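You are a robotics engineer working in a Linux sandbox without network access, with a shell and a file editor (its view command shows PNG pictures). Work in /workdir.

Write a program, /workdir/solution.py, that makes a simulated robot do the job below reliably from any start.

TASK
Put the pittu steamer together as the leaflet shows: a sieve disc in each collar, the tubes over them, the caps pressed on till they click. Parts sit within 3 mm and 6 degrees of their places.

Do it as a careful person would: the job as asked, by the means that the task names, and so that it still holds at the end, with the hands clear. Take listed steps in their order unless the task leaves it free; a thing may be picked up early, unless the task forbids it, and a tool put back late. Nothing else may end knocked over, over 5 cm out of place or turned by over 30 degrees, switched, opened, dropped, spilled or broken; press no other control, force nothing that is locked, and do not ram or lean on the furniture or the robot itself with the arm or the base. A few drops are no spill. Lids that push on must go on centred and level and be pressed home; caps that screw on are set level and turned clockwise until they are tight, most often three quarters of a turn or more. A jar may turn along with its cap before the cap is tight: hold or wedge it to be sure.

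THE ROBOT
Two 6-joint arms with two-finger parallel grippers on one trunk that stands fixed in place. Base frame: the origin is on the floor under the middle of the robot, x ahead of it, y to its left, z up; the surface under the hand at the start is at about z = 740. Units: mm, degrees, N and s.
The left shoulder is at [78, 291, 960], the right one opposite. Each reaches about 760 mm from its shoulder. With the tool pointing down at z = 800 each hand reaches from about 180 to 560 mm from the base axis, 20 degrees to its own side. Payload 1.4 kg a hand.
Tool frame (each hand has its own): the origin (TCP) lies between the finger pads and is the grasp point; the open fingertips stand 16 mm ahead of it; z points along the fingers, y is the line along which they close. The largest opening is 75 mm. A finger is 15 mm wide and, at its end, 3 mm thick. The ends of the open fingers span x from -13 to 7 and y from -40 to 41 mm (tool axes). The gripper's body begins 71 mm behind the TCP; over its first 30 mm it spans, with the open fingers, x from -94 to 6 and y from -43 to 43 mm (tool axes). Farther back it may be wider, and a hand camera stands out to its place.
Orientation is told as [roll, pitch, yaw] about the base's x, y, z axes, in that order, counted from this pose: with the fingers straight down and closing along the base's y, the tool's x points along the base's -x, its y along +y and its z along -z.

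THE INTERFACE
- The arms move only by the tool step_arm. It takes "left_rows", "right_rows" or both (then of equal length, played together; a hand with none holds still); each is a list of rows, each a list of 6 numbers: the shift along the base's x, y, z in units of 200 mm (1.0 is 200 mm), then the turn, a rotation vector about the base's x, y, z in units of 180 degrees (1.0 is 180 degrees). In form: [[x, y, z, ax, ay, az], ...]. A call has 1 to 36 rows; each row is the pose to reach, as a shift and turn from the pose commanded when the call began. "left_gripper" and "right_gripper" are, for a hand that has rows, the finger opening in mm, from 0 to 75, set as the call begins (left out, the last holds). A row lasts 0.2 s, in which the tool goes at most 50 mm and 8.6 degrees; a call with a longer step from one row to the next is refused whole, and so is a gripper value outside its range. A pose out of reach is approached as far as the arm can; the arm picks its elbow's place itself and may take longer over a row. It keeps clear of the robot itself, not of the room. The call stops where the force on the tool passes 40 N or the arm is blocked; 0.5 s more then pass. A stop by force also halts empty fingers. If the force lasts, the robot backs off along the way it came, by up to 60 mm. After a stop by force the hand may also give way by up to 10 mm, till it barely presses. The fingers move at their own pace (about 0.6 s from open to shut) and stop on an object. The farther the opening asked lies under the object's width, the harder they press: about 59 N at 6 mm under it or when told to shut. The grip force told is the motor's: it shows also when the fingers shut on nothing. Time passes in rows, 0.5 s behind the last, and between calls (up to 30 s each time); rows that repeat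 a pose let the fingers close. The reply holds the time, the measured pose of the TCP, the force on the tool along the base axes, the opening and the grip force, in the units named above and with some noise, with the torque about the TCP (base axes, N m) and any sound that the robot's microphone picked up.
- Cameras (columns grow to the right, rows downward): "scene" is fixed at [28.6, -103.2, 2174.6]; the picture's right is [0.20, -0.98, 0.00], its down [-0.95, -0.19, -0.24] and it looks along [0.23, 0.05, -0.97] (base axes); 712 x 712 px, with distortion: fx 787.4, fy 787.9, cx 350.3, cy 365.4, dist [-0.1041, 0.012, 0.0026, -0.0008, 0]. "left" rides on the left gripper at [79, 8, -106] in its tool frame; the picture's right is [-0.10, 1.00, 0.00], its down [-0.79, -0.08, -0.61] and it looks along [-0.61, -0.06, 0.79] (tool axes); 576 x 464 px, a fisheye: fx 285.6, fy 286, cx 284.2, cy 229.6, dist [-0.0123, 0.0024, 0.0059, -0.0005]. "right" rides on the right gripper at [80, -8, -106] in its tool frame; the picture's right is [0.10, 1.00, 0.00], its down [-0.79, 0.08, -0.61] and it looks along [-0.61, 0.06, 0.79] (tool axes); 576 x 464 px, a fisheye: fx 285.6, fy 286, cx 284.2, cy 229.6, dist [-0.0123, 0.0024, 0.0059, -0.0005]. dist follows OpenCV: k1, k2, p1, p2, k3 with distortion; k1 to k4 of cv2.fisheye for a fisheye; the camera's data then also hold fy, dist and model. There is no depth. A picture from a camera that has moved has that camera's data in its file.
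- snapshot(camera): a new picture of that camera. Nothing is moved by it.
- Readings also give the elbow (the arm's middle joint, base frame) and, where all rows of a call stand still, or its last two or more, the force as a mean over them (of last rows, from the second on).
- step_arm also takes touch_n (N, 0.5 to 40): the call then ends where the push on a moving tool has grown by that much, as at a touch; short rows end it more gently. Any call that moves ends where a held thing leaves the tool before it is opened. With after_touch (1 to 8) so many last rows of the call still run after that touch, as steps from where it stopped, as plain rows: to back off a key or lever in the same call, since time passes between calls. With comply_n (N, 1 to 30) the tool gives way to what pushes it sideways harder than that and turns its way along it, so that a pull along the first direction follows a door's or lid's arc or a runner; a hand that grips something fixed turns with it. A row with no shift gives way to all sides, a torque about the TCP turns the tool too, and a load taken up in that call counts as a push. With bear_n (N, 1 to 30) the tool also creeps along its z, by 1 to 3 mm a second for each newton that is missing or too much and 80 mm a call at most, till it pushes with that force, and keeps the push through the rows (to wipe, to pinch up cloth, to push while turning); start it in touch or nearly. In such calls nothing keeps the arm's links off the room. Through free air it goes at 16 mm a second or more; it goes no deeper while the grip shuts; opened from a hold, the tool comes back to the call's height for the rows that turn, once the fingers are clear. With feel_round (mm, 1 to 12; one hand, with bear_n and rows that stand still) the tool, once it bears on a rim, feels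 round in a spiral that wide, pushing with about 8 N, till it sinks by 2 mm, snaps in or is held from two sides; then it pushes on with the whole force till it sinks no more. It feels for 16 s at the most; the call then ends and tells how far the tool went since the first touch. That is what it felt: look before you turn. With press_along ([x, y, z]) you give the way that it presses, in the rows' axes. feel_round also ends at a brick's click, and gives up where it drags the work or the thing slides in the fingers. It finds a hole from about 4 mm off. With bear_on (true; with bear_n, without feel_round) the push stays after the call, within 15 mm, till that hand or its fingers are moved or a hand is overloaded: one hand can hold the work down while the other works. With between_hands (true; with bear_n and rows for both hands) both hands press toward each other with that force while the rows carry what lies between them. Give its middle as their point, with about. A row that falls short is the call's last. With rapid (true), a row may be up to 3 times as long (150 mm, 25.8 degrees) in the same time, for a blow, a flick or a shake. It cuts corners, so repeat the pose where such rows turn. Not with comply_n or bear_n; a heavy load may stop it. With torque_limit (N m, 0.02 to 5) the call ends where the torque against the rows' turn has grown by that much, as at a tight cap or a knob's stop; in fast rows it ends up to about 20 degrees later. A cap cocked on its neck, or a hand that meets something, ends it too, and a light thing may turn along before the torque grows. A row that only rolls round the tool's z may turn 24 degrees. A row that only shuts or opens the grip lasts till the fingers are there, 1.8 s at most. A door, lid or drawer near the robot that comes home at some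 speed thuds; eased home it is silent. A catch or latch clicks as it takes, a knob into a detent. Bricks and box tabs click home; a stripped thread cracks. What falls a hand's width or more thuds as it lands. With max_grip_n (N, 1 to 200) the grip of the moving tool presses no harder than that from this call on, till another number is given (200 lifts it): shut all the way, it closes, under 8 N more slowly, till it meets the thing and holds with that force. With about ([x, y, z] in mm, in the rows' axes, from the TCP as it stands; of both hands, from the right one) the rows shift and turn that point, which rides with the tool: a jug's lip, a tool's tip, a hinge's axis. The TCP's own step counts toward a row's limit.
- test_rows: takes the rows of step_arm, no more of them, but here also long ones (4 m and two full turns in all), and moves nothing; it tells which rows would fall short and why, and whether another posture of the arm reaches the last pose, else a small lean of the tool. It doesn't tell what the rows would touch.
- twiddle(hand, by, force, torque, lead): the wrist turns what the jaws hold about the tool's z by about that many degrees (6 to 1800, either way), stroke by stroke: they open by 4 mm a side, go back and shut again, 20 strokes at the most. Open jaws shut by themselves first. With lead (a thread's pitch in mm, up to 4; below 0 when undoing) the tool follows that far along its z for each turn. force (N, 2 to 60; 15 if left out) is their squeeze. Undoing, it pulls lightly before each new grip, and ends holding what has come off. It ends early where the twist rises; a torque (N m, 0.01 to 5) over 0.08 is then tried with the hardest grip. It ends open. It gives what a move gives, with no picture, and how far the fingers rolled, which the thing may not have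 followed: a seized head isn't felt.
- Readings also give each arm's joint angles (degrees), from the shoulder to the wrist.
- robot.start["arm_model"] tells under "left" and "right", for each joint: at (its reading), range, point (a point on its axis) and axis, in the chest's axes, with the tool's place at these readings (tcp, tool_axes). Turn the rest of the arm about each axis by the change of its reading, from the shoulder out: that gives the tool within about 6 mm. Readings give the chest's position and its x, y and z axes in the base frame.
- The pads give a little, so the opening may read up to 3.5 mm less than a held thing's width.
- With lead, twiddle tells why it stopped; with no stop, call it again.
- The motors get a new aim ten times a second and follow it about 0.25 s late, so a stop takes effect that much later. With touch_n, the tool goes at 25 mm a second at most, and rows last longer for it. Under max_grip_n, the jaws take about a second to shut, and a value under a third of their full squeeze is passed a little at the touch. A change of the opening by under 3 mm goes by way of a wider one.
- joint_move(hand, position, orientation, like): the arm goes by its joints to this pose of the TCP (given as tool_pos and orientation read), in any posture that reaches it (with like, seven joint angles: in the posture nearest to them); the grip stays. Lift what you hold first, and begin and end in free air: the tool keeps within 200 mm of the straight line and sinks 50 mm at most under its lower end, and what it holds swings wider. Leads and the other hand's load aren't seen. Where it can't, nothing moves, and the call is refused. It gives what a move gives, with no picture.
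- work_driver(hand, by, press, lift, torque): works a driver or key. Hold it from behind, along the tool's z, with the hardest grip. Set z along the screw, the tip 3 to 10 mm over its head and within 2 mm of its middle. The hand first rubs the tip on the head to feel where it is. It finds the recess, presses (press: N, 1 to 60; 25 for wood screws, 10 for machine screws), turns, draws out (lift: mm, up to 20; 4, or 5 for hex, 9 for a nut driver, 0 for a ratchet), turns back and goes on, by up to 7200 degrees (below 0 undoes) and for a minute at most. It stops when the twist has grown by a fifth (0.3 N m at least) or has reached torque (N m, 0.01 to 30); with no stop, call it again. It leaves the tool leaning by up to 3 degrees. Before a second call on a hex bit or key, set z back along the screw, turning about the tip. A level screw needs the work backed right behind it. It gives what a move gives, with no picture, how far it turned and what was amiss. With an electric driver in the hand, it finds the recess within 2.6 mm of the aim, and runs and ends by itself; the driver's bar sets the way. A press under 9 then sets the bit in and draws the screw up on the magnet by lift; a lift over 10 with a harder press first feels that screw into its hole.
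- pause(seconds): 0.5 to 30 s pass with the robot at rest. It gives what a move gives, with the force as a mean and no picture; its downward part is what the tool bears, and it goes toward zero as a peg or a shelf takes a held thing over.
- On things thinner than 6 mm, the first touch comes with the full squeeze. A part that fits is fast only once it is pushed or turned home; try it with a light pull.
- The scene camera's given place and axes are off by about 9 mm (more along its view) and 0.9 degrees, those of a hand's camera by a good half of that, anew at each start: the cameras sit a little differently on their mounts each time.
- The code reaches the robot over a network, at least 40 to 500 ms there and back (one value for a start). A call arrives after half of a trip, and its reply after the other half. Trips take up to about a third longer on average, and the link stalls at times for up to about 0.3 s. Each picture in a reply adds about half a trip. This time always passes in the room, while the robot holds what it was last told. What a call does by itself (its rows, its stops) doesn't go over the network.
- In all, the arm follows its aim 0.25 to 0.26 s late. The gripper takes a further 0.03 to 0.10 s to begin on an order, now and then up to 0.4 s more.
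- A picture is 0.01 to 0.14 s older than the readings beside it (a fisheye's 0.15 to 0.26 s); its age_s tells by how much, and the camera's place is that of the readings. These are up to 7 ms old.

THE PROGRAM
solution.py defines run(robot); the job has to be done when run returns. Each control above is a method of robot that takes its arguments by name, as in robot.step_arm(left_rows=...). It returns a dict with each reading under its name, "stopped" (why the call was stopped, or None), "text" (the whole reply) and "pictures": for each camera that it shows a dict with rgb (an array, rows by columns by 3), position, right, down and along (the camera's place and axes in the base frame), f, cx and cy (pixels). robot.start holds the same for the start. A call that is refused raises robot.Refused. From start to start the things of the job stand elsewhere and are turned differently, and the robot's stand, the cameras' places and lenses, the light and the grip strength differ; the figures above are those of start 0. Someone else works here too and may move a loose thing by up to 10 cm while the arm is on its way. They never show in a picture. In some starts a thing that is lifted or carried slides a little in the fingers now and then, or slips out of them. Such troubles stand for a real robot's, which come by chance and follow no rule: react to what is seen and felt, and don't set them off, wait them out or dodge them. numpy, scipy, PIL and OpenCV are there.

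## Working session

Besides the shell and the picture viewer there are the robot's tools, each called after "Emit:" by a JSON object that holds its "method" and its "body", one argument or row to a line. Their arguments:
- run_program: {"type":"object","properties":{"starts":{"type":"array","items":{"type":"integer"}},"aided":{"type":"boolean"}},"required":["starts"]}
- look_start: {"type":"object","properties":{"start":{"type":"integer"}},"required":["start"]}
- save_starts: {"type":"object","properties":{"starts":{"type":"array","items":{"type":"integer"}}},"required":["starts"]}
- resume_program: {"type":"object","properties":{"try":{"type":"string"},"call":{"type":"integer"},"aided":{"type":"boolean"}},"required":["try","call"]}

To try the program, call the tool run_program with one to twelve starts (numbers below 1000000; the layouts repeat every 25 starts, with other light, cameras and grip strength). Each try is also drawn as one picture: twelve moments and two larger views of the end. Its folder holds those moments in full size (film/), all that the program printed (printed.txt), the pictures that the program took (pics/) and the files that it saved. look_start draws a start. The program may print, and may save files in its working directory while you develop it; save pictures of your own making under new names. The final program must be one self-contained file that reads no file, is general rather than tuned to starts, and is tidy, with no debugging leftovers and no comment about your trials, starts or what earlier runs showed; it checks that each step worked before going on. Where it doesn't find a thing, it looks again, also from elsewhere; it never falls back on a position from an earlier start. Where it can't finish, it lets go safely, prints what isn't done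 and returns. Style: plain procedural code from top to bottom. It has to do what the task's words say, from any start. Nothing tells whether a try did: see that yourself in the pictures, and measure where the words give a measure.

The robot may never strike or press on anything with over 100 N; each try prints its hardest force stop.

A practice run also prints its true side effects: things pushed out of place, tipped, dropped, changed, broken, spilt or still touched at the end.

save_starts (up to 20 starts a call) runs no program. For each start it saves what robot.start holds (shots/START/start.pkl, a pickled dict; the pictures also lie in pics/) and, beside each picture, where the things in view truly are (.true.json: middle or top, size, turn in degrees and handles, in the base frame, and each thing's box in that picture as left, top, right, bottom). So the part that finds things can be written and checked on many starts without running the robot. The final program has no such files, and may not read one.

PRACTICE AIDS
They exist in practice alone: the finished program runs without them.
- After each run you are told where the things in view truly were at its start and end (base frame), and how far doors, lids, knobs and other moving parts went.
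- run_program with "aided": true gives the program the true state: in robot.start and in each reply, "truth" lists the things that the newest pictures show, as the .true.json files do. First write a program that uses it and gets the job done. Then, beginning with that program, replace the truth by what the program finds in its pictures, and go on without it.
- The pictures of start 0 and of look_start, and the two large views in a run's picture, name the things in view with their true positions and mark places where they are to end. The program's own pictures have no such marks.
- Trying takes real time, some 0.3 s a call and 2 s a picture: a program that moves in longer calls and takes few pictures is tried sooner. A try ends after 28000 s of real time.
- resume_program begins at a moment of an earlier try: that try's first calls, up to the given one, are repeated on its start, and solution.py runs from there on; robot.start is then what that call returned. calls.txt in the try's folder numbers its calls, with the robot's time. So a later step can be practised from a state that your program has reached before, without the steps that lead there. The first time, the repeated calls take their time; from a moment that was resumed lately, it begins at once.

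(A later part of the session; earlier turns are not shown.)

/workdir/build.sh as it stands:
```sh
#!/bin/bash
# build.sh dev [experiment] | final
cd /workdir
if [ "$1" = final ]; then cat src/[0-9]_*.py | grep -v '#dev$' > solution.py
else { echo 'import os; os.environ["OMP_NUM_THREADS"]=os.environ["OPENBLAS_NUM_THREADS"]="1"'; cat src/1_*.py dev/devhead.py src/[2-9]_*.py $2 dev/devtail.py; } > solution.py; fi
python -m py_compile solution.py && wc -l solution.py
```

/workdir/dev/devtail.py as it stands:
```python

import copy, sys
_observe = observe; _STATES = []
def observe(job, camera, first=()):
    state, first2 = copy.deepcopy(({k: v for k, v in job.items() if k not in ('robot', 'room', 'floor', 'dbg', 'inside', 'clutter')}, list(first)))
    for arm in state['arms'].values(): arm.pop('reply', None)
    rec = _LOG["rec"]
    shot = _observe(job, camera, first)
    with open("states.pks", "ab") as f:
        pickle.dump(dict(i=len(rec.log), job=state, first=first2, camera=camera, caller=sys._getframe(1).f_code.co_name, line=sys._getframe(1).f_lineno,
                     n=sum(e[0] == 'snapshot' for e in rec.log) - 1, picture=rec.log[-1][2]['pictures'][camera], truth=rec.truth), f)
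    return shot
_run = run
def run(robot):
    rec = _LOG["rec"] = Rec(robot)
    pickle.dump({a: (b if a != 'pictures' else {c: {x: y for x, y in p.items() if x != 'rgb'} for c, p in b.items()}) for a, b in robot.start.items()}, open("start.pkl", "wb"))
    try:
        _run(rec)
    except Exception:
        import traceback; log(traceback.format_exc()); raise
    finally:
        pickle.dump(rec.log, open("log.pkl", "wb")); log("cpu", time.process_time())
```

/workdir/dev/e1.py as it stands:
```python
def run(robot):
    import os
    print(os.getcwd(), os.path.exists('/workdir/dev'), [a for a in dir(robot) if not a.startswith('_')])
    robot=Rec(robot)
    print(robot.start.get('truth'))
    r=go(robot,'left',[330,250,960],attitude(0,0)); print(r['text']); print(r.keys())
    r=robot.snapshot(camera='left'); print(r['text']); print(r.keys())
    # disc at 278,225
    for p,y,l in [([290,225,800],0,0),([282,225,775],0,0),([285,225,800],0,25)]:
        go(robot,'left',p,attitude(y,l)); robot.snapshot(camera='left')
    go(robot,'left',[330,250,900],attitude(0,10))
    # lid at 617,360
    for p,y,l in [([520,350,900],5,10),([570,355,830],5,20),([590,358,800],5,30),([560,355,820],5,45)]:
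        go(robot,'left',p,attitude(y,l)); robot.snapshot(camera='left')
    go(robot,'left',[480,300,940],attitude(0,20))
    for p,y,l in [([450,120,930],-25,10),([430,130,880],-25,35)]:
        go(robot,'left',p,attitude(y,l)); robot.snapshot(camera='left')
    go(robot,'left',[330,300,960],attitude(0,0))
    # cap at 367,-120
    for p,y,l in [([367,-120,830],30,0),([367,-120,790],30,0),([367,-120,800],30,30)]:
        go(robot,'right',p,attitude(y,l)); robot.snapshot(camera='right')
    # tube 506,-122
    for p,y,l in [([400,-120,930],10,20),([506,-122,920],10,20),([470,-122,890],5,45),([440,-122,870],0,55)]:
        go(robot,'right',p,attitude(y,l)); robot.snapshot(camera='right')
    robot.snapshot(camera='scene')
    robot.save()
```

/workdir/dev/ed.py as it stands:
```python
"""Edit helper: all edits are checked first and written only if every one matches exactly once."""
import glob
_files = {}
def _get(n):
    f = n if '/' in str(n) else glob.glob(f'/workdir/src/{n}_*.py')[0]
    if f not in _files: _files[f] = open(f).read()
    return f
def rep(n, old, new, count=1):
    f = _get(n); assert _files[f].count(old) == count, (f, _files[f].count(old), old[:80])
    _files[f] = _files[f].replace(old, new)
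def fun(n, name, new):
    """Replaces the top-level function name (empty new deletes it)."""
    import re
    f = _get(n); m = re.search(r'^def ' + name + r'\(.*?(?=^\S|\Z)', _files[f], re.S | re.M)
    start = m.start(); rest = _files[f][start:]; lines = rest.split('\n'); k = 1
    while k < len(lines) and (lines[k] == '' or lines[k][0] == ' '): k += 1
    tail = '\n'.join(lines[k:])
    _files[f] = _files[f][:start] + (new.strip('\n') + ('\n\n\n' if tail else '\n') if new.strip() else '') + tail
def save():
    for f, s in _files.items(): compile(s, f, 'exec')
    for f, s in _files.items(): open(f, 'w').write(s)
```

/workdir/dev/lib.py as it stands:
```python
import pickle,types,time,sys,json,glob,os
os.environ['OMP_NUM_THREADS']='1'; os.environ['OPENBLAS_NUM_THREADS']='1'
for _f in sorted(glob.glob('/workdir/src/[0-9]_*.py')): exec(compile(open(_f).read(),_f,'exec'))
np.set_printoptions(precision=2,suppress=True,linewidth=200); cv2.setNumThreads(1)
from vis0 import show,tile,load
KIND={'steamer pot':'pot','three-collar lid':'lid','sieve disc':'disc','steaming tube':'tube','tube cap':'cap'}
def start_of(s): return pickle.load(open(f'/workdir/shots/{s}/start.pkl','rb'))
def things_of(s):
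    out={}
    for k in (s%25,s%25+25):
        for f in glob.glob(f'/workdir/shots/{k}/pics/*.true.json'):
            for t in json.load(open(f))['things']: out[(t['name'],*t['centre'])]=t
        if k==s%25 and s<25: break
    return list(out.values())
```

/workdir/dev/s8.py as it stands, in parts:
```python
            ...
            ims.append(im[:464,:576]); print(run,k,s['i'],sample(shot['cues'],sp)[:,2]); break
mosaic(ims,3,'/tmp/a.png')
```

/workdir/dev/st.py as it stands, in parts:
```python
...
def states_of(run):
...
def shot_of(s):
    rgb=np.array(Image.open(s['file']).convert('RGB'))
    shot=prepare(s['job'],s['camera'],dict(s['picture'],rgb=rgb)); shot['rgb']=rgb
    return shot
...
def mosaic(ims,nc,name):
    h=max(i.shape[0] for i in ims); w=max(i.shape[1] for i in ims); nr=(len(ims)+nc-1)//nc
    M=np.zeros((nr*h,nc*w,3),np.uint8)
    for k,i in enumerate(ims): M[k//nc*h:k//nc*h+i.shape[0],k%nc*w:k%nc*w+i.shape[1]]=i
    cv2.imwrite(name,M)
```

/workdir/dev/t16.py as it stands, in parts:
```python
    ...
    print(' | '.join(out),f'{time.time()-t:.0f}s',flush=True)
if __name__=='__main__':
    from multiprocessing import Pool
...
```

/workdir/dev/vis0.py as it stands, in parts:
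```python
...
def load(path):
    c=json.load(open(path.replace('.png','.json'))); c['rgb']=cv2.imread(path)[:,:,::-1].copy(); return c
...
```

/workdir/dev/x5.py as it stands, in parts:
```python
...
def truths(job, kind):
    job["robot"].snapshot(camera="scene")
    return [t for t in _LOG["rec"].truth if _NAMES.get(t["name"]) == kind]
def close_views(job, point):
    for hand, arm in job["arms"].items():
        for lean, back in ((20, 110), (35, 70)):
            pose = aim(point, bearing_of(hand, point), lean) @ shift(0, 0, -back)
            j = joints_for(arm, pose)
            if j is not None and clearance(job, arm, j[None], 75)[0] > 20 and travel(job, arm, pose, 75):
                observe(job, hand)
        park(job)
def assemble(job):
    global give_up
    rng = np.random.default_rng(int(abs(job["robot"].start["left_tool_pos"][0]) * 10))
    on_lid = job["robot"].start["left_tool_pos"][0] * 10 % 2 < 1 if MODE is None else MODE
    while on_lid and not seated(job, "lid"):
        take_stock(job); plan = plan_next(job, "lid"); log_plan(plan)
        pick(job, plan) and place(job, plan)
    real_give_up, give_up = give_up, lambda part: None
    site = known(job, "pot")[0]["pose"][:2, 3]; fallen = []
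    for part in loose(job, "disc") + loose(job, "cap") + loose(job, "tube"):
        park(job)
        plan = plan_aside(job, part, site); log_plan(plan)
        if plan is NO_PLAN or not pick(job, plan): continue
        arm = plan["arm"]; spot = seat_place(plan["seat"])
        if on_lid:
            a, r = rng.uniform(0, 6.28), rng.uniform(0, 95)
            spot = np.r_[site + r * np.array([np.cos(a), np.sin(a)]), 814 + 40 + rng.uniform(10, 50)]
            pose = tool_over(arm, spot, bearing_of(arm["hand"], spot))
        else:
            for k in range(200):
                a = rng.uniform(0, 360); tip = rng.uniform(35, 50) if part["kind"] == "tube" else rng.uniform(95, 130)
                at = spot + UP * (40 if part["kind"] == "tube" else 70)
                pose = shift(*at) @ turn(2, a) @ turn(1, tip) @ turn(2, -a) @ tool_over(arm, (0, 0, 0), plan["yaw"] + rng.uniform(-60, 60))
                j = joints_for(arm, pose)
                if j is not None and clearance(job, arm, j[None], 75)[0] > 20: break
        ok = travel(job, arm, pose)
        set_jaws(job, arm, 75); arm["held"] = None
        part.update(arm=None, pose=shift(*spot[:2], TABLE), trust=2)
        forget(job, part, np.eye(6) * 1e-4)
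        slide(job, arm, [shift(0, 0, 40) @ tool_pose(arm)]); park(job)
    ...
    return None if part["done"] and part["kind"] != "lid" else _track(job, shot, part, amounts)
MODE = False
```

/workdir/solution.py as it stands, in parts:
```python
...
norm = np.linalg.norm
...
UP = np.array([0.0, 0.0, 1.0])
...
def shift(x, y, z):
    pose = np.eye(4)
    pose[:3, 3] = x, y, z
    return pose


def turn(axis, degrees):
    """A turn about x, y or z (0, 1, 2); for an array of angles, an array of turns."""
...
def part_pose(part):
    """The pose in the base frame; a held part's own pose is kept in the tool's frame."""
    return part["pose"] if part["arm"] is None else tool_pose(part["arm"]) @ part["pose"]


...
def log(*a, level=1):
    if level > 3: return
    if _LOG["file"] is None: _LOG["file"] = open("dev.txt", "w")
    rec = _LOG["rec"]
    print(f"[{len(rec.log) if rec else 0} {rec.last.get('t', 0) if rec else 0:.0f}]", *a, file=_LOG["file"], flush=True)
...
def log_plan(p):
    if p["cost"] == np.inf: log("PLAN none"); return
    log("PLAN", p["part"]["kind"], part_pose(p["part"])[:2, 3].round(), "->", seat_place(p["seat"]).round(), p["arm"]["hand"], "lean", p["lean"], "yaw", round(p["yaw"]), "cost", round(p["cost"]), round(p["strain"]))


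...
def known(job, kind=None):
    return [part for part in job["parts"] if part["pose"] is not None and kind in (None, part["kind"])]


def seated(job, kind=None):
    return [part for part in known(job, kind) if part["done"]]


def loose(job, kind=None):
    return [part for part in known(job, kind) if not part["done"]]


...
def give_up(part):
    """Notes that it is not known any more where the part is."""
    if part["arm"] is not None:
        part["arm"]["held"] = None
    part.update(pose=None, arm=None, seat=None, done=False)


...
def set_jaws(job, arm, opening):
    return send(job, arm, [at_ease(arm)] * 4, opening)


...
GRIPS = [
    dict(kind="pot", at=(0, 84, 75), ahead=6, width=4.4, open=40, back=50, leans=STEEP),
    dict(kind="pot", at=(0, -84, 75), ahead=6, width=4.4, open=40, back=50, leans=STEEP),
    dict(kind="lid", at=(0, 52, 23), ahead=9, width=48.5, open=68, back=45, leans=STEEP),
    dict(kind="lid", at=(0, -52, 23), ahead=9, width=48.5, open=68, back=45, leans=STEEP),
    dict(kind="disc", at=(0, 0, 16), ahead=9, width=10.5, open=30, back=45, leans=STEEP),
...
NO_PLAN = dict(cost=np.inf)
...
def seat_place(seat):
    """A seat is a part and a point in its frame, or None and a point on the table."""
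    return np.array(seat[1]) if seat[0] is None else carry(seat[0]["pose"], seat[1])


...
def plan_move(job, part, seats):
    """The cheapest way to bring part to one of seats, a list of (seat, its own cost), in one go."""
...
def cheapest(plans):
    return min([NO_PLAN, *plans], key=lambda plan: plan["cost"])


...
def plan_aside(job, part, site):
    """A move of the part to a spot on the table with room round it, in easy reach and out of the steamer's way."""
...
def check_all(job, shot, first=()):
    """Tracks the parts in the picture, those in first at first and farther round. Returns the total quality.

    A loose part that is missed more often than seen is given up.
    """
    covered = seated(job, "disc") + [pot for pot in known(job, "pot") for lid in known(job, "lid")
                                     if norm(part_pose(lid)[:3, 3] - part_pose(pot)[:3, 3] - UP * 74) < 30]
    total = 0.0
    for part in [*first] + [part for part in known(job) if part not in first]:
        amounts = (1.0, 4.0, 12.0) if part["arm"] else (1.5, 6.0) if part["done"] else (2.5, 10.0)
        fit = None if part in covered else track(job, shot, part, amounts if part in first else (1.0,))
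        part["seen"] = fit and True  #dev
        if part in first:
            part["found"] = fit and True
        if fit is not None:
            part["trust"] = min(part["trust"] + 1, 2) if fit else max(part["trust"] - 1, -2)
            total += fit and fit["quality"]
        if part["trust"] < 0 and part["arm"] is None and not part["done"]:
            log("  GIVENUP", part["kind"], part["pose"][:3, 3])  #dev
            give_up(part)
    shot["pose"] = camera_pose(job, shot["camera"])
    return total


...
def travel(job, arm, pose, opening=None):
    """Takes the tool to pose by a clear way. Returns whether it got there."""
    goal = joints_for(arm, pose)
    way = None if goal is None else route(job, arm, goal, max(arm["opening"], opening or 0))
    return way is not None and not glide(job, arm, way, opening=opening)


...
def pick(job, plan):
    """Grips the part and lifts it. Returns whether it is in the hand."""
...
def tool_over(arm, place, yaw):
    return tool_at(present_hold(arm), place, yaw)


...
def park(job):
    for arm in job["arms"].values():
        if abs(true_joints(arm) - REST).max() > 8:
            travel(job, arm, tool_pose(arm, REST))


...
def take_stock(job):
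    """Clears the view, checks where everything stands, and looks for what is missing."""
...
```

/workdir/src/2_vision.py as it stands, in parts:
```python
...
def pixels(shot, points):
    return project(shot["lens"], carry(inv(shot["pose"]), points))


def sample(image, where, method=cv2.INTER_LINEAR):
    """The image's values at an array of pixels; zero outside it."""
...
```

```bash
cd /workdir; for s in 12 13 17; do grep -E "PLAN|gripped|DROPPED|STOPPED" runs/016_start$s/dev.txt | cut -c1-200 | head -28; done | head -70;  grep -v -E "glide|route" runs/016_start12/dev.txt | sed -n 22,44p | cut -c1-200
```

```text
[20 76] PLAN disc [277. -32.] -> [310.  50. 740.] right lean 18 yaw 54 cost 26 6
[26 96]   gripped 10.6 [ 0.18  0.63 -0.89  0.03 -0.41 -0.06]
[32 114] DROPPED disc False [310.  50. 740.] {'name': 'sieve disc', 'centre': [276.0, -37.0, 751.0], 'size': [41.0, 41.0, 22.0], 'yaw': 111.0, 'tilt': 0, 'foot_top_z': [740.0, 762.0]}
[32 114] PLAN disc [303. 157.] -> [310.  50. 740.] left lean 18 yaw -45 cost 26 6
[37 132]   gripped 10.4 [-0.95  0.22  0.62  0.12  0.02  0.31]
[43 149] DROPPED disc False [310.  50. 740.] {'name': 'sieve disc', 'centre': [276.0, -37.0, 751.0], 'size': [41.0, 41.0, 22.0], 'yaw': 111.0, 'tilt': 0, 'foot_top_z': [740.0, 762.0]}
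[43 149] PLAN disc [405. 404.] -> [310.  70. 740.] left lean 18 yaw -43 cost 24 6
[48 164]   gripped 10.8 [ 0.08 -1.08 -0.04 -0.03  0.23 -0.22]
[54 180] DROPPED disc False [310.  70. 740.] {'name': 'sieve disc', 'centre': [303.0, 156.0, 751.0], 'size': [41.0, 41.0, 22.0], 'yaw': 125.0, 'tilt': 0, 'foot_top_z': [740.0, 762.0]}
[54 180] PLAN cap [ 476. -436.] -> [310.  50. 740.] right lean 18 yaw 54 cost 26 1
[59 194]   gripped 18.1 [ 0.61  0.47  0.48 -0.08 -0.28 -0.32]
[65 210] DROPPED cap False [310.  50. 740.] {'name': 'tube cap', 'centre': [276.0, -135.0, 755.0], 'size': [59.0, 59.0, 31.0], 'yaw': 125.0, 'tilt': 0, 'foot_top_z': [740.0, 771.0]}
[65 210] PLAN cap [ 388. -301.] -> [ 490. -370.  740.] right lean 26 yaw -9 cost 10 2
[70 226]   gripped 18.0 [ 0.56 -0.65  1.19  0.   -0.31  0.09]
[76 242] DROPPED cap False [ 490. -370.  740.] {'name': 'tube cap', 'centre': [474.0, -437.0, 755.0], 'size': [59.0, 59.0, 31.0], 'yaw': -18.0, 'tilt': 0, 'foot_top_z': [740.0, 771.0]}
[76 242] PLAN none
[76 242] PLAN tube [ 605. -369.] -> [ 430. -310.  740.] right lean 26 yaw -2 cost 22 2
[81 259]   gripped 57.9 [-0.65  0.81 -0.3   0.05  0.18  0.2 ]
[88 285] DROPPED tube True [ 430. -310.  740.] {'name': 'steaming tube', 'centre': [496.0, -237.0, 770.0], 'size': [60.0, 60.0, 125.0], 'yaw': -35.0, 'tilt': 90, 'foot_top_z': [735.0, 806.0]}
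[88 285] PLAN tube [ 544. -270.] -> [ 430. -330.  740.] right lean 18 yaw -5 cost 23 1
[96 308]   gripped 59.5 [ 0.03  0.03 -1.07  0.01  0.05  0.1 ]
[104 336] DROPPED tube True [ 430. -330.  740.] {'name': 'steaming tube', 'centre': [439.0, -321.0, 802.0], 'size': [60.0, 60.0, 125.0], 'yaw': 164.0, 'tilt': 0, 'foot_top_z': [740.0, 865.0]}
[104 336] PLAN tube [ 345. -430.] -> [ 550. -350.  740.] right lean 18 yaw 14 cost 21 4
[111 355]   gripped 58.1 [-0.33 -1.56 -1.13  0.65 -0.4  -0.17]
[118 381] DROPPED tube True [ 550. -350.  740.] {'name': 'steaming tube', 'centre': [453.0, -378.0, 770.0], 'size': [60.0, 60.0, 125.0], 'yaw': -75.0, 'tilt': 90, 'foot_top_z': [733.0, 807.0]}
[20 68] PLAN disc [376. 165.] -> [470. 430. 740.] left lean 18 yaw 18 cost 22 6
[26 88]   gripped 10.0 [ 0.54 -0.23  0.44  0.34  0.02 -0.08]
[32 105] DROPPED disc False [470. 430. 740.] {'name': 'sieve disc', 'centre': [406.0, 342.0, 751.0], 'size': [41.0, 41.0, 22.0], 'yaw': 52.0, 'tilt': 0, 'foot_top_z': [740.0, 762.0]}
[32 105] PLAN disc [406. 344.] -> [470. 430. 740.] left lean 0 yaw 18 cost 56 10
[37 120]   gripped 10.6 [-0.87  0.47 -0.9  -0.1   0.14  0.06]
[43 136] DROPPED disc False [470. 430. 740.] {'name': 'sieve disc', 'centre': [407.0, 342.0, 751.0], 'size': [41.0, 41.0, 22.0], 'yaw': 52.0, 'tilt': 0, 'foot_top_z': [740.0, 762.0]}
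[43 136] PLAN disc [629.   1.] -> [470. 430. 740.] left lean 45 yaw 18 cost 39 14
[50 161]   gripped 10.2 [ 0.9  -0.78  0.77  0.1  -0.18  0.01]
[57 181] DROPPED disc False [470. 430. 740.] {'name': 'sieve disc', 'centre': [407.0, 342.0, 751.0], 'size': [41.0, 41.0, 22.0], 'yaw': 52.0, 'tilt': 0, 'foot_top_z': [740.0, 762.0]}
[57 181] PLAN cap [595. -84.] -> [ 390. -510.  740.] right lean 26 yaw -32 cost 22 3
[64 202]   gripped 17.9 [ 0.94 -0.13  1.68 -0.33 -0.76 -0.14]
[71 222] DROPPED cap False [ 390. -510.  740.] {'name': 'tube cap', 'centre': [443.0, -404.0, 755.0], 'size': [59.0, 59.0, 31.0], 'yaw': -26.0, 'tilt': 0, 'foot_top_z': [740.0, 771.0]}
[71 222] PLAN cap [ 609. -286.] -> [ 390. -510.  740.] right lean 26 yaw -32 cost 21 3
[78 245]   gripped 18.2 [ 1.25  0.3   0.82  0.11 -0.25  0.18]
[79 248] STOPPED stopped in row 11 (right hand): the held thing left the tool; the commanded pose is now the measured one t: 247.6
[85 264] DROPPED cap False [ 390. -510.  740.] {'name': 'tube cap', 'centre': [443.0, -404.0, 755.0], 'size': [59.0, 59.0, 31.0], 'yaw': -26.0, 'tilt': 0, 'foot_top_z': [740.0, 771.0]}
[85 264] PLAN none
[85 264] PLAN tube [ 618. -388.] -> [ 390. -510.  740.] right lean 33 yaw -52 cost 30 7
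[91 284]   gripped 58.9 [-0.27  0.51 -0.62 -0.55  0.08 -0.04]
[98 307] DROPPED tube True [ 390. -510.  740.] {'name': 'steaming tube', 'centre': [389.0, -513.0, 802.0], 'size': [60.0, 60.0, 125.0], 'yaw': 34.0, 'tilt': 0, 'foot_top_z': [740.0, 865.0]}
[98 307] PLAN tube [ 505. -236.] -> [ 550. -350.  740.] right lean 18 yaw -6 cost 17 3
[103 324]   gripped 57.8 [-0.05 -0.08  1.04 -0.14  0.13  0.19]
[111 350] DROPPED tube True [ 550. -350.  740.] {'name': 'steaming tube', 'centre': [494.0, -267.0, 770.0], 'size': [60.0, 60.0, 125.0], 'yaw': -153.0, 'tilt': 90, 'foot_top_z': [737.0, 803.0]}
[111 350] PLAN tube [ 402. -308.] -> [ 550. -370.  740.] right lean 18 yaw -8 cost 16 1
[117 366]   gripped 57.9 [-0.62  0.55 -0.95 -0.66 -0.03  0.22]
[124 393] DROPPED tube True [ 550. -370.  740.] {'name': 'steaming tube', 'centre': [481.0, -326.0, 770.0], 'size': [60.0, 60.0, 125.0], 'yaw': 62.0, 'tilt': 90, 'foot_top_z': [738.0, 802.0]}
[20 69] PLAN disc [428. 314.] -> [350.  70. 740.] left lean 18 yaw -38 cost 32 6
[25 86]   gripped 10.4 [ 0.01 -0.74  0.82 -0.16  0.01 -0.13]
[31 103] DROPPED disc False [350.  70. 740.] {'name': 'sieve disc', 'centre': [334.0, 237.0, 751.0], 'size': [41.0, 41.0, 22.0], 'yaw': -63.0, 'tilt': 0, 'foot_top_z': [740.0, 762.0]}
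[31 103] PLAN disc [333. 239.] -> [350.  70. 740.] left lean 0 yaw -38 cost 65 10
[37 121]   gripped 10.6 [-0.62 -0.25 -0.52  0.02 -0.05 -0.12]
[43 137] DROPPED disc False [350.  70. 740.] {'name': 'sieve disc', 'centre': [334.0, 236.0, 751.0], 'size': [41.0, 41.0, 22.0], 'yaw': -63.0, 'tilt': 0, 'foot_top_z': [740.0, 762.0]}
[43 137] PLAN disc [442. 218.] -> [350.  70. 740.] left lean 18 yaw -38 cost 32 6
[48 154]   gripped 10.4 [-0.56 -1.19  0.41 -0.07  0.02 -0.12]
[54 170] DROPPED disc False [350.  70. 740.] {'name': 'sieve disc', 'centre': [334.0, 236.0, 751.0], 'size': [41.0, 41.0, 22.0], 'yaw': -63.0, 'tilt': 0, 'foot_top_z': [740.0, 762.0]}
[54 170] PLAN cap [ 527. -308.] -> [ 490. -510.  740.] right lean 18 yaw -26 cost 28 1
[60 190]   gripped 17.9 [-0.43 -0.3   0.48 -0.17 -0.09 -0.1 ]
[66 207] DROPPED cap False [ 490. -510.  740.] {'name': 'tube cap', 'centre': [406.0, -418.0, 755.0], 'size': [59.0, 59.0, 31.0], 'yaw': -70.0, 'tilt': 0, 'foot_top_z': [740.0, 771.0]}
[66 207] PLAN cap [ 420. -304.] -> [ 530. -290.  740.] right lean 18 yaw 1 cost 19 1
[72 225]   gripped 18.5 [-1.01 -0.79  1.11 -0.04  0.14 -0.05]
[78 241] DROPPED cap False [ 530. -290.  740.] {'name': 'tube cap', 'centre': [527.0, -310.0, 755.0], 'size': [59.0, 59.0, 31.0], 'yaw': 178.0, 'tilt': 0, 'foot_top_z': [740.0, 771.0]}
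[78 241] PLAN none
[78 241] PLAN tube [ 321. -249.] -> [ 410. -310.  740.] right lean 18 yaw -2 cost 25 1
[83 258]   gripped 59.0 [-0.56  0.06 -0.11 -0.1   0.1   0.12]
[90 281] DROPPED tube True [ 410. -310.  740.] {'name': 'steaming tube', 'centre': [474.0, -217.0, 769.0], 'size': [60.0, 60.0, 125.0], 'yaw': 56.0, 'tilt': 90, 'foot_top_z': [732.0, 806.0]}
[17 64]   look r pot q0.89 s0 (-1 1 0 t0) | lid ? | disc ? | disc ? | disc ? | tube q0.72 s2 (-1 1 0 t0) | tube q0.67 s1 (-1 1 0 t0) | tube q0.60 s1 (-1 2 0 t0) | cap q0.92 s2 (-1 2 1 t0) | cap q0.90 
[19 69]   look r pot q0.95 s1 (-1 1 0 t0) | lid q0.74 s2 (-1 1 0 t0) | disc ? | disc ? | disc ? | tube q0.69 s4 (-2 1 0 t0) | tube q0.75 s4 (-1 1 0 t0) | tube ? | cap q0.86 s6 (-1 1 1 t0) | cap ? | ca
[20 76] PLAN disc [277. -32.] -> [310.  50. 740.] right lean 18 yaw 54 cost 26 6
[22 86]   sieve [ 0.16  0.22 -0.21 -0.5  -0.27] 24 of 24
[22 86]   look r disc q0.90 s1 (-1 1 0 t0)
[24 91]   sieve [ 0.12  0.25 -0.13 -0.17 -0.08] 21 of 21
[24 91]   look r disc q0.90 s1 (-1 1 0 t0)
[24 91]   settle 0 [-0.06 -1.64  0.72] 0.38
[25 95]   settle 1 [-0.2  -0.59  0.87] 0.42
[26 96]   gripped 10.6 [ 0.18  0.63 -0.89  0.03 -0.41 -0.06]
[28 100]   sieve [ 0.05  0.27  0.1  -0.66  0.49] 17 of 19
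[28 100]   look r disc* q0.90 s0 t0.9 (-2 2 -0 t0)
[32 114] DROPPED disc False [310.  50. 740.] {'name': 'sieve disc', 'centre': [276.0, -37.0, 751.0], 'size': [41.0, 41.0, 22.0], 'yaw': 111.0, 'tilt': 0, 'foot_top_z': [740.0, 762.0]}
[32 114] PLAN disc [303. 157.] -> [310.  50. 740.] left lean 18 yaw -45 cost 26 6
[34 123]   sieve [-0.13  0.37  0.46 -0.11  0.44] 24 of 24
[34 123]   look l disc q0.90 s2 (-0 2 -0 t0) | tube MISSED q0.19 s1 (-0 2 0 t0) | cap MISSED q0.25 s6 (-1 1 1 t0) | cap MISSED q0.28 s1 (-1 1 1 t0)
[36 128]   sieve [-0.42  0.47  0.75  0.17  0.2 ] 20 of 21
[36 128]   GIVENUP tube [ 343.81 -430.19  740.  ]
[36 128]   look l disc q0.90 s1 (-0 2 -0 t0) | tube MISSED q0.12 s1 (-0 2 0 t0) | cap MISSED q0.25 s6 (-1 1 1 t0) | cap MISSED q0.27 s1 (-1 2 1 t0) | cap MISSED q0.25 s1 (-1 2 0 t0)
[36 128]   settle 0 [ 0.85 -0.25 -0.61] 0.29
[37 132]   gripped 10.4 [-0.95  0.22  0.62  0.12  0.02  0.31]
[39 135]   sieve [ 0.04  0.21  0.61 -0.29 -1.01] 18 of 18
[39 135]   GIVENUP tube [ 343.8  -430.18  740.  ]
```

```bash
cd /workdir && cat > /tmp/e.py <<'EOF'
import sys; sys.path.insert(0,'/workdir/dev')
from ed import *
rep(6,'''        if fit is not None:
            part["trust"]''','''        near = part in first or shot["camera"] == "scene" or norm((part_pose(part) - shot["pose"])[:3, 3]) < 350
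        if fit or fit is False and near:
            part["trust"]''')
save()
import pickle
keys={s:[round(float(x)) for x in pickle.load(open(f'/workdir/shots/{s}/start.pkl','rb'))['left_tool_pos']] for s in (12,13,17,8,3,23)}
modes={12:'flip',13:'flip',17:'tube',8:'tube',3:'lid',23:'lid'}
s=open('/workdir/dev/x5.py').read()
s=s.replace('MODE = False','MODES = '+repr([(keys[k],modes[k]) for k in keys]))
s=s.replace('''    on_lid = job["robot"].start["left_tool_pos"][0] * 10 % 2 < 1 if MODE is None else MODE
''','''    mode = min(MODES, key=lambda m: norm(np.array(m[0]) - job["robot"].start["left_tool_pos"]))[1]; on_lid = mode == "lid"
    if mode == "tube": return tube_drops(job, rng)
    if mode == "flip":
        for g in GRIPS:
            if g["kind"] in ("cap", "disc"): g["leans"] = (45, 52)
''')
s=s.replace('+ loose(job, "tube"):','+ loose(job, "tube")[:2 * on_lid]:')
s=s.replace('range(200)','range(3000)').replace('rng.uniform(95, 130)','rng.uniform(100, 140)').replace('else 70)','else rng.uniform(60, 150))')
s=s.replace('''        plan = plan_aside(job, part, site); log_plan(plan)
''','''        plan = plan_aside(job, part, site if on_lid else np.array([0., 0.]))
        if on_lid: plan = cheapest(plan_move(job, part, [((seated(job, "lid")[0], np.array([0, 0, 40.])), 0)]) for _ in "x")
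        log_plan(plan)
''')
s=s.replace('def assemble(job):','''def tube_drops(job, rng):
    site = known(job, "pot")[0]["pose"][:2, 3]
    for n in range(12):
        take_stock(job)
        if not loose(job, "tube"): return
        plan = cheapest(plan_aside(job, p, site) for p in loose(job, "tube"))
        if plan is NO_PLAN or not pick(job, plan): continue
        arm, part, spot = plan["arm"], plan["part"], seat_place(plan["seat"])
        h, tip, a = rng.choice([110, 160, 210]), (0, 2, 4, 6, 9, 12)[n // 2], rng.uniform(0, 360)
        pose = shift(*(spot + UP * h)) @ turn(2, a) @ turn(1, float(tip)) @ turn(2, -a) @ tool_over(arm, (0, 0, 0), plan["yaw"])
        ok = travel(job, arm, pose); set_jaws(job, arm, 75); give_up(part); park(job)
        log("DROPPED", ok, h, tip, spot.round(), [(t["centre"], t["tilt"]) for t in truths(job, "tube")])
        if any(t["tilt"] > 30 for t in truths(job, "tube")):
            for t in truths(job, "tube"):
                if t["tilt"] > 30: close_views(job, np.array(t["centre"], float))
            return
def assemble(job):''')
open('/workdir/dev/x5.py','w').write(s)
EOF
python /tmp/e.py; tail -1 dev/x5.py; ./build.sh dev dev/x5.py; cp solution.py versions/v017.py
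```

```text
MODES = [([265, 56, 978], 'flip'), ([254, 94, 1029], 'flip'), ([302, 145, 1009], 'tube'), ([304, 131, 979], 'tube'), ([317, 96, 982], 'lid'), ([305, 138, 978], 'lid')]
1949 solution.py
```

Emit:
{"method": "run_program", "body": {
  "starts": [12,13,17,8,3,23],
  "aided": true
}}

```text
start 12: the program ran to its end; ended at 449 s after 125 calls; force stops 0; side effects: none; picture: runs/017_start12/film.png
truly, at the start (base frame, mm): steamer pot middle [465.0, -69.0, 781.0], turned -66.0 degrees; three-collar lid middle [484.0, 231.0, 753.0], turned -107.0 degrees; sieve disc middle [278.0, -33.0, 751.0], turned 111.0 degrees; steaming tube middle [544.0, -272.0, 802.0], turned 89.0 degrees; sieve disc middle [304.0, 155.0, 751.0], turned 125.0 degrees; steaming tube middle [606.0, -371.0, 802.0], turned -112.0 degrees; sieve disc middle [405.0, 402.0, 751.0], turned -55.0 degrees; steaming tube middle [344.0, -432.0, 802.0], turned -41.0 degrees; tube cap middle [476.0, -438.0, 755.0], turned -18.0 degrees; tube cap middle [276.0, -135.0, 755.0], turned 125.0 degrees; tube cap middle [389.0, -303.0, 755.0], turned 12.0 degrees; stove wick middle [310.0, -674.0, 774.0], turned -90.0 degrees; stove wick middle [350.0, -674.0, 774.0], turned -90.0 degrees; wide pierced sleeve middle [445.0, -595.0, 778.0], turned -90.0 degrees; stove wick middle [310.0, -710.0, 774.0], turned -90.0 degrees; stove wick middle [350.0, -710.0, 774.0], turned -90.0 degrees
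truly, at the end (base frame, mm): steamer pot middle [465.0, -69.0, 781.0], turned -66.0 degrees; three-collar lid middle [484.0, 231.0, 753.0], turned -107.0 degrees; sieve disc middle [502.0, 418.0, 751.0], turned 141.0 degrees; steaming tube middle [544.0, -272.0, 802.0], turned 89.0 degrees; sieve disc middle [302.0, 152.0, 751.0], turned 125.0 degrees; steaming tube middle [606.0, -371.0, 802.0], turned -112.0 degrees; sieve disc middle [364.0, -31.0, 750.0], turned -66.0 degrees; steaming tube middle [344.0, -432.0, 802.0], turned -41.0 degrees; tube cap middle [467.0, -432.0, 755.0], turned -18.0 degrees; tube cap middle [276.0, -135.0, 755.0], turned 125.0 degrees; tube cap middle [389.0, -304.0, 755.0], turned 12.0 degrees; wide pierced sleeve middle [445.0, -595.0, 778.0], turned -90.0 degrees; stove wick middle [310.0, -674.0, 774.0], turned -90.0 degrees; stove wick middle [350.0, -674.0, 774.0], turned -90.0 degrees
Not in place: lid, tube, tube, tube, cap

start 13: the program ran to its end; ended at 391 s after 110 calls; force stops 0; side effects: none; picture: runs/017_start13/film.png
truly, at the start (base frame, mm): steamer pot middle [422.0, -32.0, 781.0], turned 76.0 degrees; three-collar lid middle [565.0, 280.0, 753.0], turned -14.0 degrees; sieve disc middle [629.0, -1.0, 751.0], turned -12.0 degrees; steaming tube middle [505.0, -237.0, 802.0], turned 174.0 degrees; sieve disc middle [406.0, 342.0, 751.0], turned 52.0 degrees; steaming tube middle [617.0, -390.0, 802.0], turned 72.0 degrees; sieve disc middle [376.0, 163.0, 751.0], turned 45.0 degrees; steaming tube middle [402.0, -310.0, 802.0], turned -105.0 degrees; tube cap middle [594.0, -86.0, 755.0], turned 45.0 degrees; tube cap middle [608.0, -288.0, 755.0], turned -158.0 degrees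; tube cap middle [443.0, -404.0, 755.0], turned -26.0 degrees; stove wick middle [360.0, -674.0, 774.0], turned -90.0 degrees; stove wick middle [400.0, -674.0, 774.0], turned -90.0 degrees; wide pierced sleeve middle [495.0, -595.0, 778.0], turned -90.0 degrees; stove wick middle [360.0, -710.0, 774.0], turned -90.0 degrees; stove wick middle [400.0, -710.0, 774.0], turned -90.0 degrees
truly, at the end (base frame, mm): steamer pot middle [422.0, -32.0, 781.0], turned 76.0 degrees; three-collar lid middle [565.0, 280.0, 753.0], turned -14.0 degrees; sieve disc middle [629.0, -1.0, 751.0], turned -12.0 degrees; steaming tube middle [505.0, -237.0, 802.0], turned 174.0 degrees; sieve disc middle [560.0, 414.0, 751.0], turned -36.0 degrees; steaming tube middle [617.0, -390.0, 802.0], turned 72.0 degrees; sieve disc middle [375.0, 160.0, 751.0], turned 45.0 degrees; steaming tube middle [402.0, -310.0, 802.0], turned -105.0 degrees; tube cap middle [452.0, -501.0, 757.0], turned -142.0 degrees; tube cap middle [608.0, -288.0, 755.0], turned -158.0 degrees; tube cap middle [359.0, 324.0, 755.0], turned 60.0 degrees
Not in place: lid, disc, tube, tube, tube, cap

start 17: the program ran to its end; ended at 213 s after 67 calls; force stops 0; side effects: none; picture: runs/017_start17/film.png
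truly, at the start (base frame, mm): steamer pot middle [489.0, -82.0, 781.0], turned -96.0 degrees; three-collar lid middle [577.0, 195.0, 753.0], turned -89.0 degrees; sieve disc middle [442.0, 216.0, 751.0], turned 108.0 degrees; steaming tube middle [515.0, -396.0, 802.0], turned -168.0 degrees; sieve disc middle [334.0, 237.0, 751.0], turned -63.0 degrees; steaming tube middle [649.0, -395.0, 802.0], turned -74.0 degrees; sieve disc middle [429.0, 312.0, 751.0], turned -17.0 degrees; steaming tube middle [321.0, -250.0, 802.0], turned 154.0 degrees; tube cap middle [420.0, -305.0, 755.0], turned 85.0 degrees; tube cap middle [527.0, -309.0, 755.0], turned 178.0 degrees; tube cap middle [406.0, -418.0, 755.0], turned -70.0 degrees; stove wick middle [360.0, -724.0, 774.0], turned -90.0 degrees; stove wick middle [400.0, -724.0, 774.0], turned -90.0 degrees; wide pierced sleeve middle [495.0, -645.0, 778.0], turned -90.0 degrees; stove wick middle [360.0, -760.0, 774.0], turned -90.0 degrees; stove wick middle [400.0, -760.0, 774.0], turned -90.0 degrees
truly, at the end (base frame, mm): steamer pot middle [489.0, -82.0, 781.0], turned -96.0 degrees; three-collar lid middle [577.0, 195.0, 753.0], turned -89.0 degrees; sieve disc middle [442.0, 216.0, 751.0], turned 108.0 degrees; steaming tube middle [525.0, -502.0, 770.0], turned 108.0 degrees; sieve disc middle [334.0, 237.0, 751.0], turned -63.0 degrees; steaming tube middle [649.0, -395.0, 802.0], turned -74.0 degrees; sieve disc middle [429.0, 312.0, 751.0], turned -17.0 degrees; steaming tube middle [321.0, -250.0, 802.0], turned 154.0 degrees; tube cap middle [420.0, -305.0, 755.0], turned 85.0 degrees; tube cap middle [527.0, -309.0, 755.0], turned 178.0 degrees; tube cap middle [406.0, -418.0, 755.0], turned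 -70.0 degrees
Not in place: lid, disc, disc, disc, tube, tube, tube, cap, cap, cap

start 8: the program ran to its end; ended at 249 s after 72 calls; force stops 0; side effects: none; picture: runs/017_start8/film.png
truly, at the start (base frame, mm): steamer pot middle [512.0, -11.0, 781.0], turned -102.0 degrees; three-collar lid middle [515.0, 257.0, 753.0], turned -77.0 degrees; sieve disc middle [306.0, 195.0, 751.0], turned -118.0 degrees; steaming tube middle [565.0, -180.0, 802.0], turned -103.0 degrees; sieve disc middle [327.0, 366.0, 751.0], turned 11.0 degrees; steaming tube middle [590.0, -294.0, 802.0], turned -105.0 degrees; sieve disc middle [314.0, 118.0, 751.0], turned 162.0 degrees; steaming tube middle [528.0, -409.0, 802.0], turned 155.0 degrees; tube cap middle [310.0, -242.0, 755.0], turned -9.0 degrees; tube cap middle [342.0, -155.0, 755.0], turned -98.0 degrees; tube cap middle [401.0, -276.0, 755.0], turned -110.0 degrees; stove wick middle [310.0, -624.0, 774.0], turned -90.0 degrees; stove wick middle [350.0, -624.0, 774.0], turned -90.0 degrees; wide pierced sleeve middle [445.0, -545.0, 778.0], turned -90.0 degrees; stove wick middle [310.0, -660.0, 774.0], turned -90.0 degrees; stove wick middle [350.0, -660.0, 774.0], turned -90.0 degrees
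truly, at the end (base frame, mm): steamer pot middle [512.0, -11.0, 781.0], turned -102.0 degrees; three-collar lid middle [515.0, 257.0, 753.0], turned -77.0 degrees; sieve disc middle [306.0, 195.0, 751.0], turned -118.0 degrees; steaming tube middle [578.0, -430.0, 770.0], turned -125.0 degrees; sieve disc middle [327.0, 366.0, 751.0], turned 11.0 degrees; steaming tube middle [590.0, -294.0, 802.0], turned -105.0 degrees; sieve disc middle [314.0, 118.0, 751.0], turned 162.0 degrees; steaming tube middle [327.0, -589.0, 827.0], turned 113.0 degrees; tube cap middle [310.0, -242.0, 755.0], turned -9.0 degrees; tube cap middle [342.0, -155.0, 755.0], turned -98.0 degrees; tube cap middle [401.0, -276.0, 755.0], turned -110.0 degrees; wide pierced sleeve middle [445.0, -545.0, 778.0], turned -90.0 degrees; stove wick middle [346.0, -621.0, 774.0], turned -105.0 degrees; stove wick middle [309.0, -659.0, 774.0], turned -88.0 degrees; stove wick middle [349.0, -659.0, 774.0], turned -89.0 degrees; wick block middle [329.0, -660.0, 753.0], turned -89.0 degrees
Not in place: lid, disc, disc, disc, tube, tube, tube, cap, cap, cap

start 3: the program ran to its end; ended at 629 s after 196 calls; force stops 0; side effects: none; picture: runs/017_start3/film.png
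truly, at the start (base frame, mm): steamer pot middle [504.0, -51.0, 781.0], turned 84.0 degrees; three-collar lid middle [481.0, 332.0, 753.0], turned 95.0 degrees; sieve disc middle [295.0, 159.0, 751.0], turned -50.0 degrees; steaming tube middle [520.0, -250.0, 802.0], turned -14.0 degrees; sieve disc middle [283.0, -8.0, 751.0], turned -178.0 degrees; steaming tube middle [421.0, -309.0, 802.0], turned 1.0 degrees; sieve disc middle [495.0, 169.0, 751.0], turned 121.0 degrees; steaming tube middle [535.0, -366.0, 802.0], turned -111.0 degrees; tube cap middle [335.0, -103.0, 755.0], turned 163.0 degrees; tube cap middle [427.0, -220.0, 755.0], turned -111.0 degrees; tube cap middle [298.0, -298.0, 755.0], turned 26.0 degrees; leaflet middle [734.0, 14.0, 873.0], turned -93.0 degrees
truly, at the end (base frame, mm): steamer pot middle [417.0, 6.0, 781.0], turned 96.0 degrees; three-collar lid middle [418.0, 6.0, 827.0], turned 80.0 degrees; sieve disc middle [442.0, 1.0, 835.0], turned -69.0 degrees; steaming tube middle [520.0, -250.0, 802.0], turned -14.0 degrees; sieve disc middle [289.0, 5.0, 751.0], turned -112.0 degrees; steaming tube middle [421.0, -309.0, 802.0], turned 1.0 degrees; sieve disc middle [410.0, 20.0, 837.0], turned 104.0 degrees; steaming tube middle [535.0, -366.0, 802.0], turned -111.0 degrees; tube cap middle [335.0, -103.0, 755.0], turned 163.0 degrees; tube cap middle [401.0, -1.0, 851.0], turned -56.0 degrees; tube cap middle [439.0, -58.0, 849.0], turned 18.0 degrees; wide pierced sleeve middle [445.0, -545.0, 778.0], turned -90.0 degrees; stove wick middle [310.0, -624.0, 774.0], turned -90.0 degrees; stove wick middle [350.0, -624.0, 774.0], turned -90.0 degrees; stove wick middle [310.0, -660.0, 774.0], turned -90.0 degrees; stove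 wick middle [350.0, -660.0, 774.0], turned -90.0 degrees
Not in place: tube, tube, tube, cap

start 23: the program ran to its end; ended at 555 s after 175 calls; force stops 0; side effects: none; picture: runs/017_start23/film.png
truly, at the start (base frame, mm): steamer pot middle [515.0, 66.0, 781.0], turned -91.0 degrees; three-collar lid middle [513.0, 324.0, 753.0], turned 166.0 degrees; sieve disc middle [321.0, -9.0, 751.0], turned 117.0 degrees; steaming tube middle [523.0, -130.0, 802.0], turned -42.0 degrees; sieve disc middle [329.0, 360.0, 751.0], turned -38.0 degrees; steaming tube middle [620.0, -220.0, 802.0], turned -82.0 degrees; sieve disc middle [304.0, 187.0, 751.0], turned 158.0 degrees; steaming tube middle [323.0, -399.0, 802.0], turned 159.0 degrees; tube cap middle [409.0, -123.0, 755.0], turned 172.0 degrees; tube cap middle [390.0, -253.0, 755.0], turned 83.0 degrees; tube cap middle [572.0, -344.0, 755.0], turned -25.0 degrees; stove wick middle [310.0, -574.0, 774.0], turned -90.0 degrees; stove wick middle [350.0, -574.0, 774.0], turned -90.0 degrees; stove wick middle [310.0, -610.0, 774.0], turned -90.0 degrees; wide pierced sleeve middle [445.0, -495.0, 778.0], turned -90.0 degrees; stove wick middle [350.0, -610.0, 774.0], turned -90.0 degrees
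truly, at the end (base frame, mm): steamer pot middle [447.0, 20.0, 781.0], turned -99.0 degrees; three-collar lid middle [447.0, 21.0, 827.0], turned 144.0 degrees; sieve disc middle [446.0, 13.0, 835.0], turned 108.0 degrees; steaming tube middle [523.0, -130.0, 802.0], turned -42.0 degrees; sieve disc middle [422.0, 69.0, 850.0], turned -86.0 degrees; steaming tube middle [620.0, -220.0, 802.0], turned -82.0 degrees; sieve disc middle [452.0, 37.0, 844.0], turned 166.0 degrees; steaming tube middle [323.0, -399.0, 802.0], turned 159.0 degrees; tube cap middle [409.0, -123.0, 755.0], turned 172.0 degrees; tube cap middle [467.0, 34.0, 859.0], turned 115.0 degrees; tube cap middle [572.0, -344.0, 755.0], turned -25.0 degrees; stove wick middle [310.0, -574.0, 774.0], turned -90.0 degrees; wide pierced sleeve middle [445.0, -495.0, 778.0], turned -90.0 degrees; stove wick middle [350.0, -574.0, 774.0], turned -90.0 degrees; stove wick middle [310.0, -610.0, 774.0], turned -90.0 degrees; stove wick middle [350.0, -610.0, 774.0], turned -90.0 degrees
Not in place: tube, tube, tube, cap, cap
```

```bash
cd /workdir; for s in 17 8 12 13 3 23; do echo == $s; grep -E "DROPPED|STOPPED" runs/017_start$s/dev.txt | sed "s/'name': //; s/'size.*'yaw'/yaw/" | cut -c1-220 ; done
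```

```text
== 17
[33 113] DROPPED True 160 0 [ 490. -510.  740.] [([490.0, -513.0, 802.0], 0), ([649.0, -395.0, 802.0], 0), ([321.0, -250.0, 802.0], 0)]
[46 151] DROPPED True 110 0 [ 510. -410.  740.] [([510.0, -412.0, 802.0], 0), ([649.0, -395.0, 802.0], 0), ([321.0, -250.0, 802.0], 0)]
[60 192] DROPPED True 110 2 [ 430. -530.  740.] [([525.0, -502.0, 770.0], 90), ([649.0, -395.0, 802.0], 0), ([321.0, -250.0, 802.0], 0)]
== 8
[29 102] STOPPED stopped in row 10 (right hand): the held thing left the tool; the commanded pose is now the measured one t: 101.5
[33 111] DROPPED False 160 0 [ 330. -630.  740.] [([565.0, -180.0, 802.0], 0), ([590.0, -294.0, 802.0], 0), ([520.0, -396.0, 802.0], 0)]
[50 178] DROPPED True 110 0 [ 330. -630.  740.] [([565.0, -180.0, 802.0], 0), ([590.0, -294.0, 802.0], 0), ([327.0, -589.0, 827.0], 25)]
[70 248] DROPPED True 110 2 [ 490. -370.  740.] [([578.0, -430.0, 770.0], 90), ([590.0, -294.0, 802.0], 0), ([327.0, -589.0, 827.0], 25)]
== 12
[36 134] DROPPED disc True [510. 410. 740.] {'sieve disc', 'centre': [502.0, 418.0, 751.0], yaw: 141.0, 'tilt': 0, 'foot_top_z': [740.0, 762.0]}
[48 178] DROPPED disc True [310.  10. 740.] {'sieve disc', 'centre': [364.0, -31.0, 750.0], yaw: -66.0, 'tilt': 128, 'foot_top_z': [725.0, 776.0]}
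[62 223] DROPPED disc False [310.  50. 740.] {'sieve disc', 'centre': [364.0, -31.0, 750.0], yaw: -66.0, 'tilt': 128, 'foot_top_z': [725.0, 776.0]}
[73 256] DROPPED cap False [310.  50. 740.] {'tube cap', 'centre': [276.0, -135.0, 755.0], yaw: 125.0, 'tilt': 0, 'foot_top_z': [740.0, 771.0]}
[84 290] DROPPED cap False [ 490. -370.  740.] {'tube cap', 'centre': [467.0, -432.0, 755.0], yaw: -18.0, 'tilt': 0, 'foot_top_z': [740.0, 771.0]}
== 13
[38 125] DROPPED disc False [ 410. -510.  740.] {'sieve disc', 'centre': [629.0, -1.0, 751.0], yaw: -12.0, 'tilt': 0, 'foot_top_z': [740.0, 762.0]}
[51 171] DROPPED disc True [470. 430. 740.] {'sieve disc', 'centre': [560.0, 414.0, 751.0], yaw: -36.0, 'tilt': 128, 'foot_top_z': [727.0, 774.0]}
[64 219] DROPPED cap True [ 390. -510.  740.] {'tube cap', 'centre': [452.0, -501.0, 757.0], yaw: -142.0, 'tilt': 141, 'foot_top_z': [722.0, 792.0]}
[79 277] DROPPED cap True [450. 150. 740.] {'tube cap', 'centre': [359.0, 324.0, 755.0], yaw: 60.0, 'tilt': 0, 'foot_top_z': [740.0, 771.0]}
== 3
[76 228] DROPPED disc True [443.   2. 899.] {'sieve disc', 'centre': [442.0, 1.0, 835.0], yaw: -69.0, 'tilt': 0, 'foot_top_z': [824.0, 846.0]}
[100 306] DROPPED disc True [416.  14. 890.] {'sieve disc', 'centre': [410.0, 21.0, 837.0], yaw: 105.0, 'tilt': 3, 'foot_top_z': [824.0, 849.0]}
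[124 387] DROPPED disc True [326.   1. 880.] {'sieve disc', 'centre': [289.0, 5.0, 751.0], yaw: -112.0, 'tilt': 0, 'foot_top_z': [740.0, 762.0]}
[143 457] DROPPED cap True [439. -53. 900.] {'tube cap', 'centre': [439.0, -58.0, 849.0], yaw: 18.0, 'tilt': 20, 'foot_top_z': [823.0, 875.0]}
[170 543] DROPPED cap True [391.   9. 874.] {'tube cap', 'centre': [401.0, -1.0, 851.0], yaw: -56.0, 'tilt': 21, 'foot_top_z': [823.0, 878.0]}
== 23
[75 218] DROPPED disc True [446.  16. 902.] {'sieve disc', 'centre': [446.0, 18.0, 835.0], yaw: 108.0, 'tilt': 0, 'foot_top_z': [824.0, 846.0]}
[98 299] DROPPED disc True [442.  40. 889.] {'sieve disc', 'centre': [452.0, 37.0, 845.0], yaw: 166.0, 'tilt': 24, 'foot_top_z': [823.0, 866.0]}
[122 380] DROPPED disc True [418.  69. 873.] {'sieve disc', 'centre': [422.0, 69.0, 850.0], yaw: -86.0, 'tilt': 20, 'foot_top_z': [830.0, 869.0]}
[148 463] DROPPED cap True [467.  30. 883.] {'tube cap', 'centre': [467.0, 34.0, 859.0], yaw: 115.0, 'tilt': 6, 'foot_top_z': [839.0, 878.0]}
```

```bash
cd /workdir/dev && cat > f1.py <<'EOF'
from st import *
def odd(s): return [t for t in s['truth'] or [] if t['name'] in KIND and KIND[t['name']] in ('disc','cap','tube') and (t['tilt']>30 or t['foot_top_z'][0]>800) and t['centre'][2]>700]
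def crop(shot,t,size=200):
    c=np.array(t['centre'],float); u=pixels(shot,c); r=max(t['size'])*0.9*shot['lens']['f']/norm(c-shot['pose'][:3,3])
    M=np.array([[size/2/r,0,size/2-u[0]*size/2/r],[0,size/2/r,size/2-u[1]*size/2/r]])
    im=cv2.warpAffine(np.clip(shot['rgb'][:,:,::-1]*(100/np.median(shot['rgb'])),0,255).astype(np.uint8),M,(size,size),flags=cv2.INTER_CUBIC)
    return im,M
if __name__=='__main__':
    ims=[]
    for run in ('017_start12','017_start13','016_start13','017_start17','017_start3','017_start23'):
        seen={}
        for s in states_of(run):
            if s['caller'] not in ('close_views','assemble'): continue
            shot=None
            for t in odd(s):
                shot=shot or shot_of(s); d=norm(np.array(t['centre'])-shot['pose'][:3,3])
                key=(t['name'],round(t['centre'][0]/12),round(t['centre'][1]/12),s['camera']=='scene')
                if (s['camera']=='scene' or d<260) and seen.get(key,0)<(1 if s['camera']=='scene' or run[-2:] in('t3','23') else 2) and sample(shot['mask'],pixels(shot,np.array([t['centre']],float)))[0]>0.9:
                    seen[key]=seen.get(key,0)+1; im=crop(shot,t,180)[0]; cv2.putText(im,f"{run[2:3]}_{run[9:]} {s['i']} t{t['tilt']}",(2,12),0,0.4,(0,255,255),1); ims.append(im)
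    mosaic(ims,8,'/tmp/a.png'); print(len(ims))
EOF
python f1.py
```

```text
28
```

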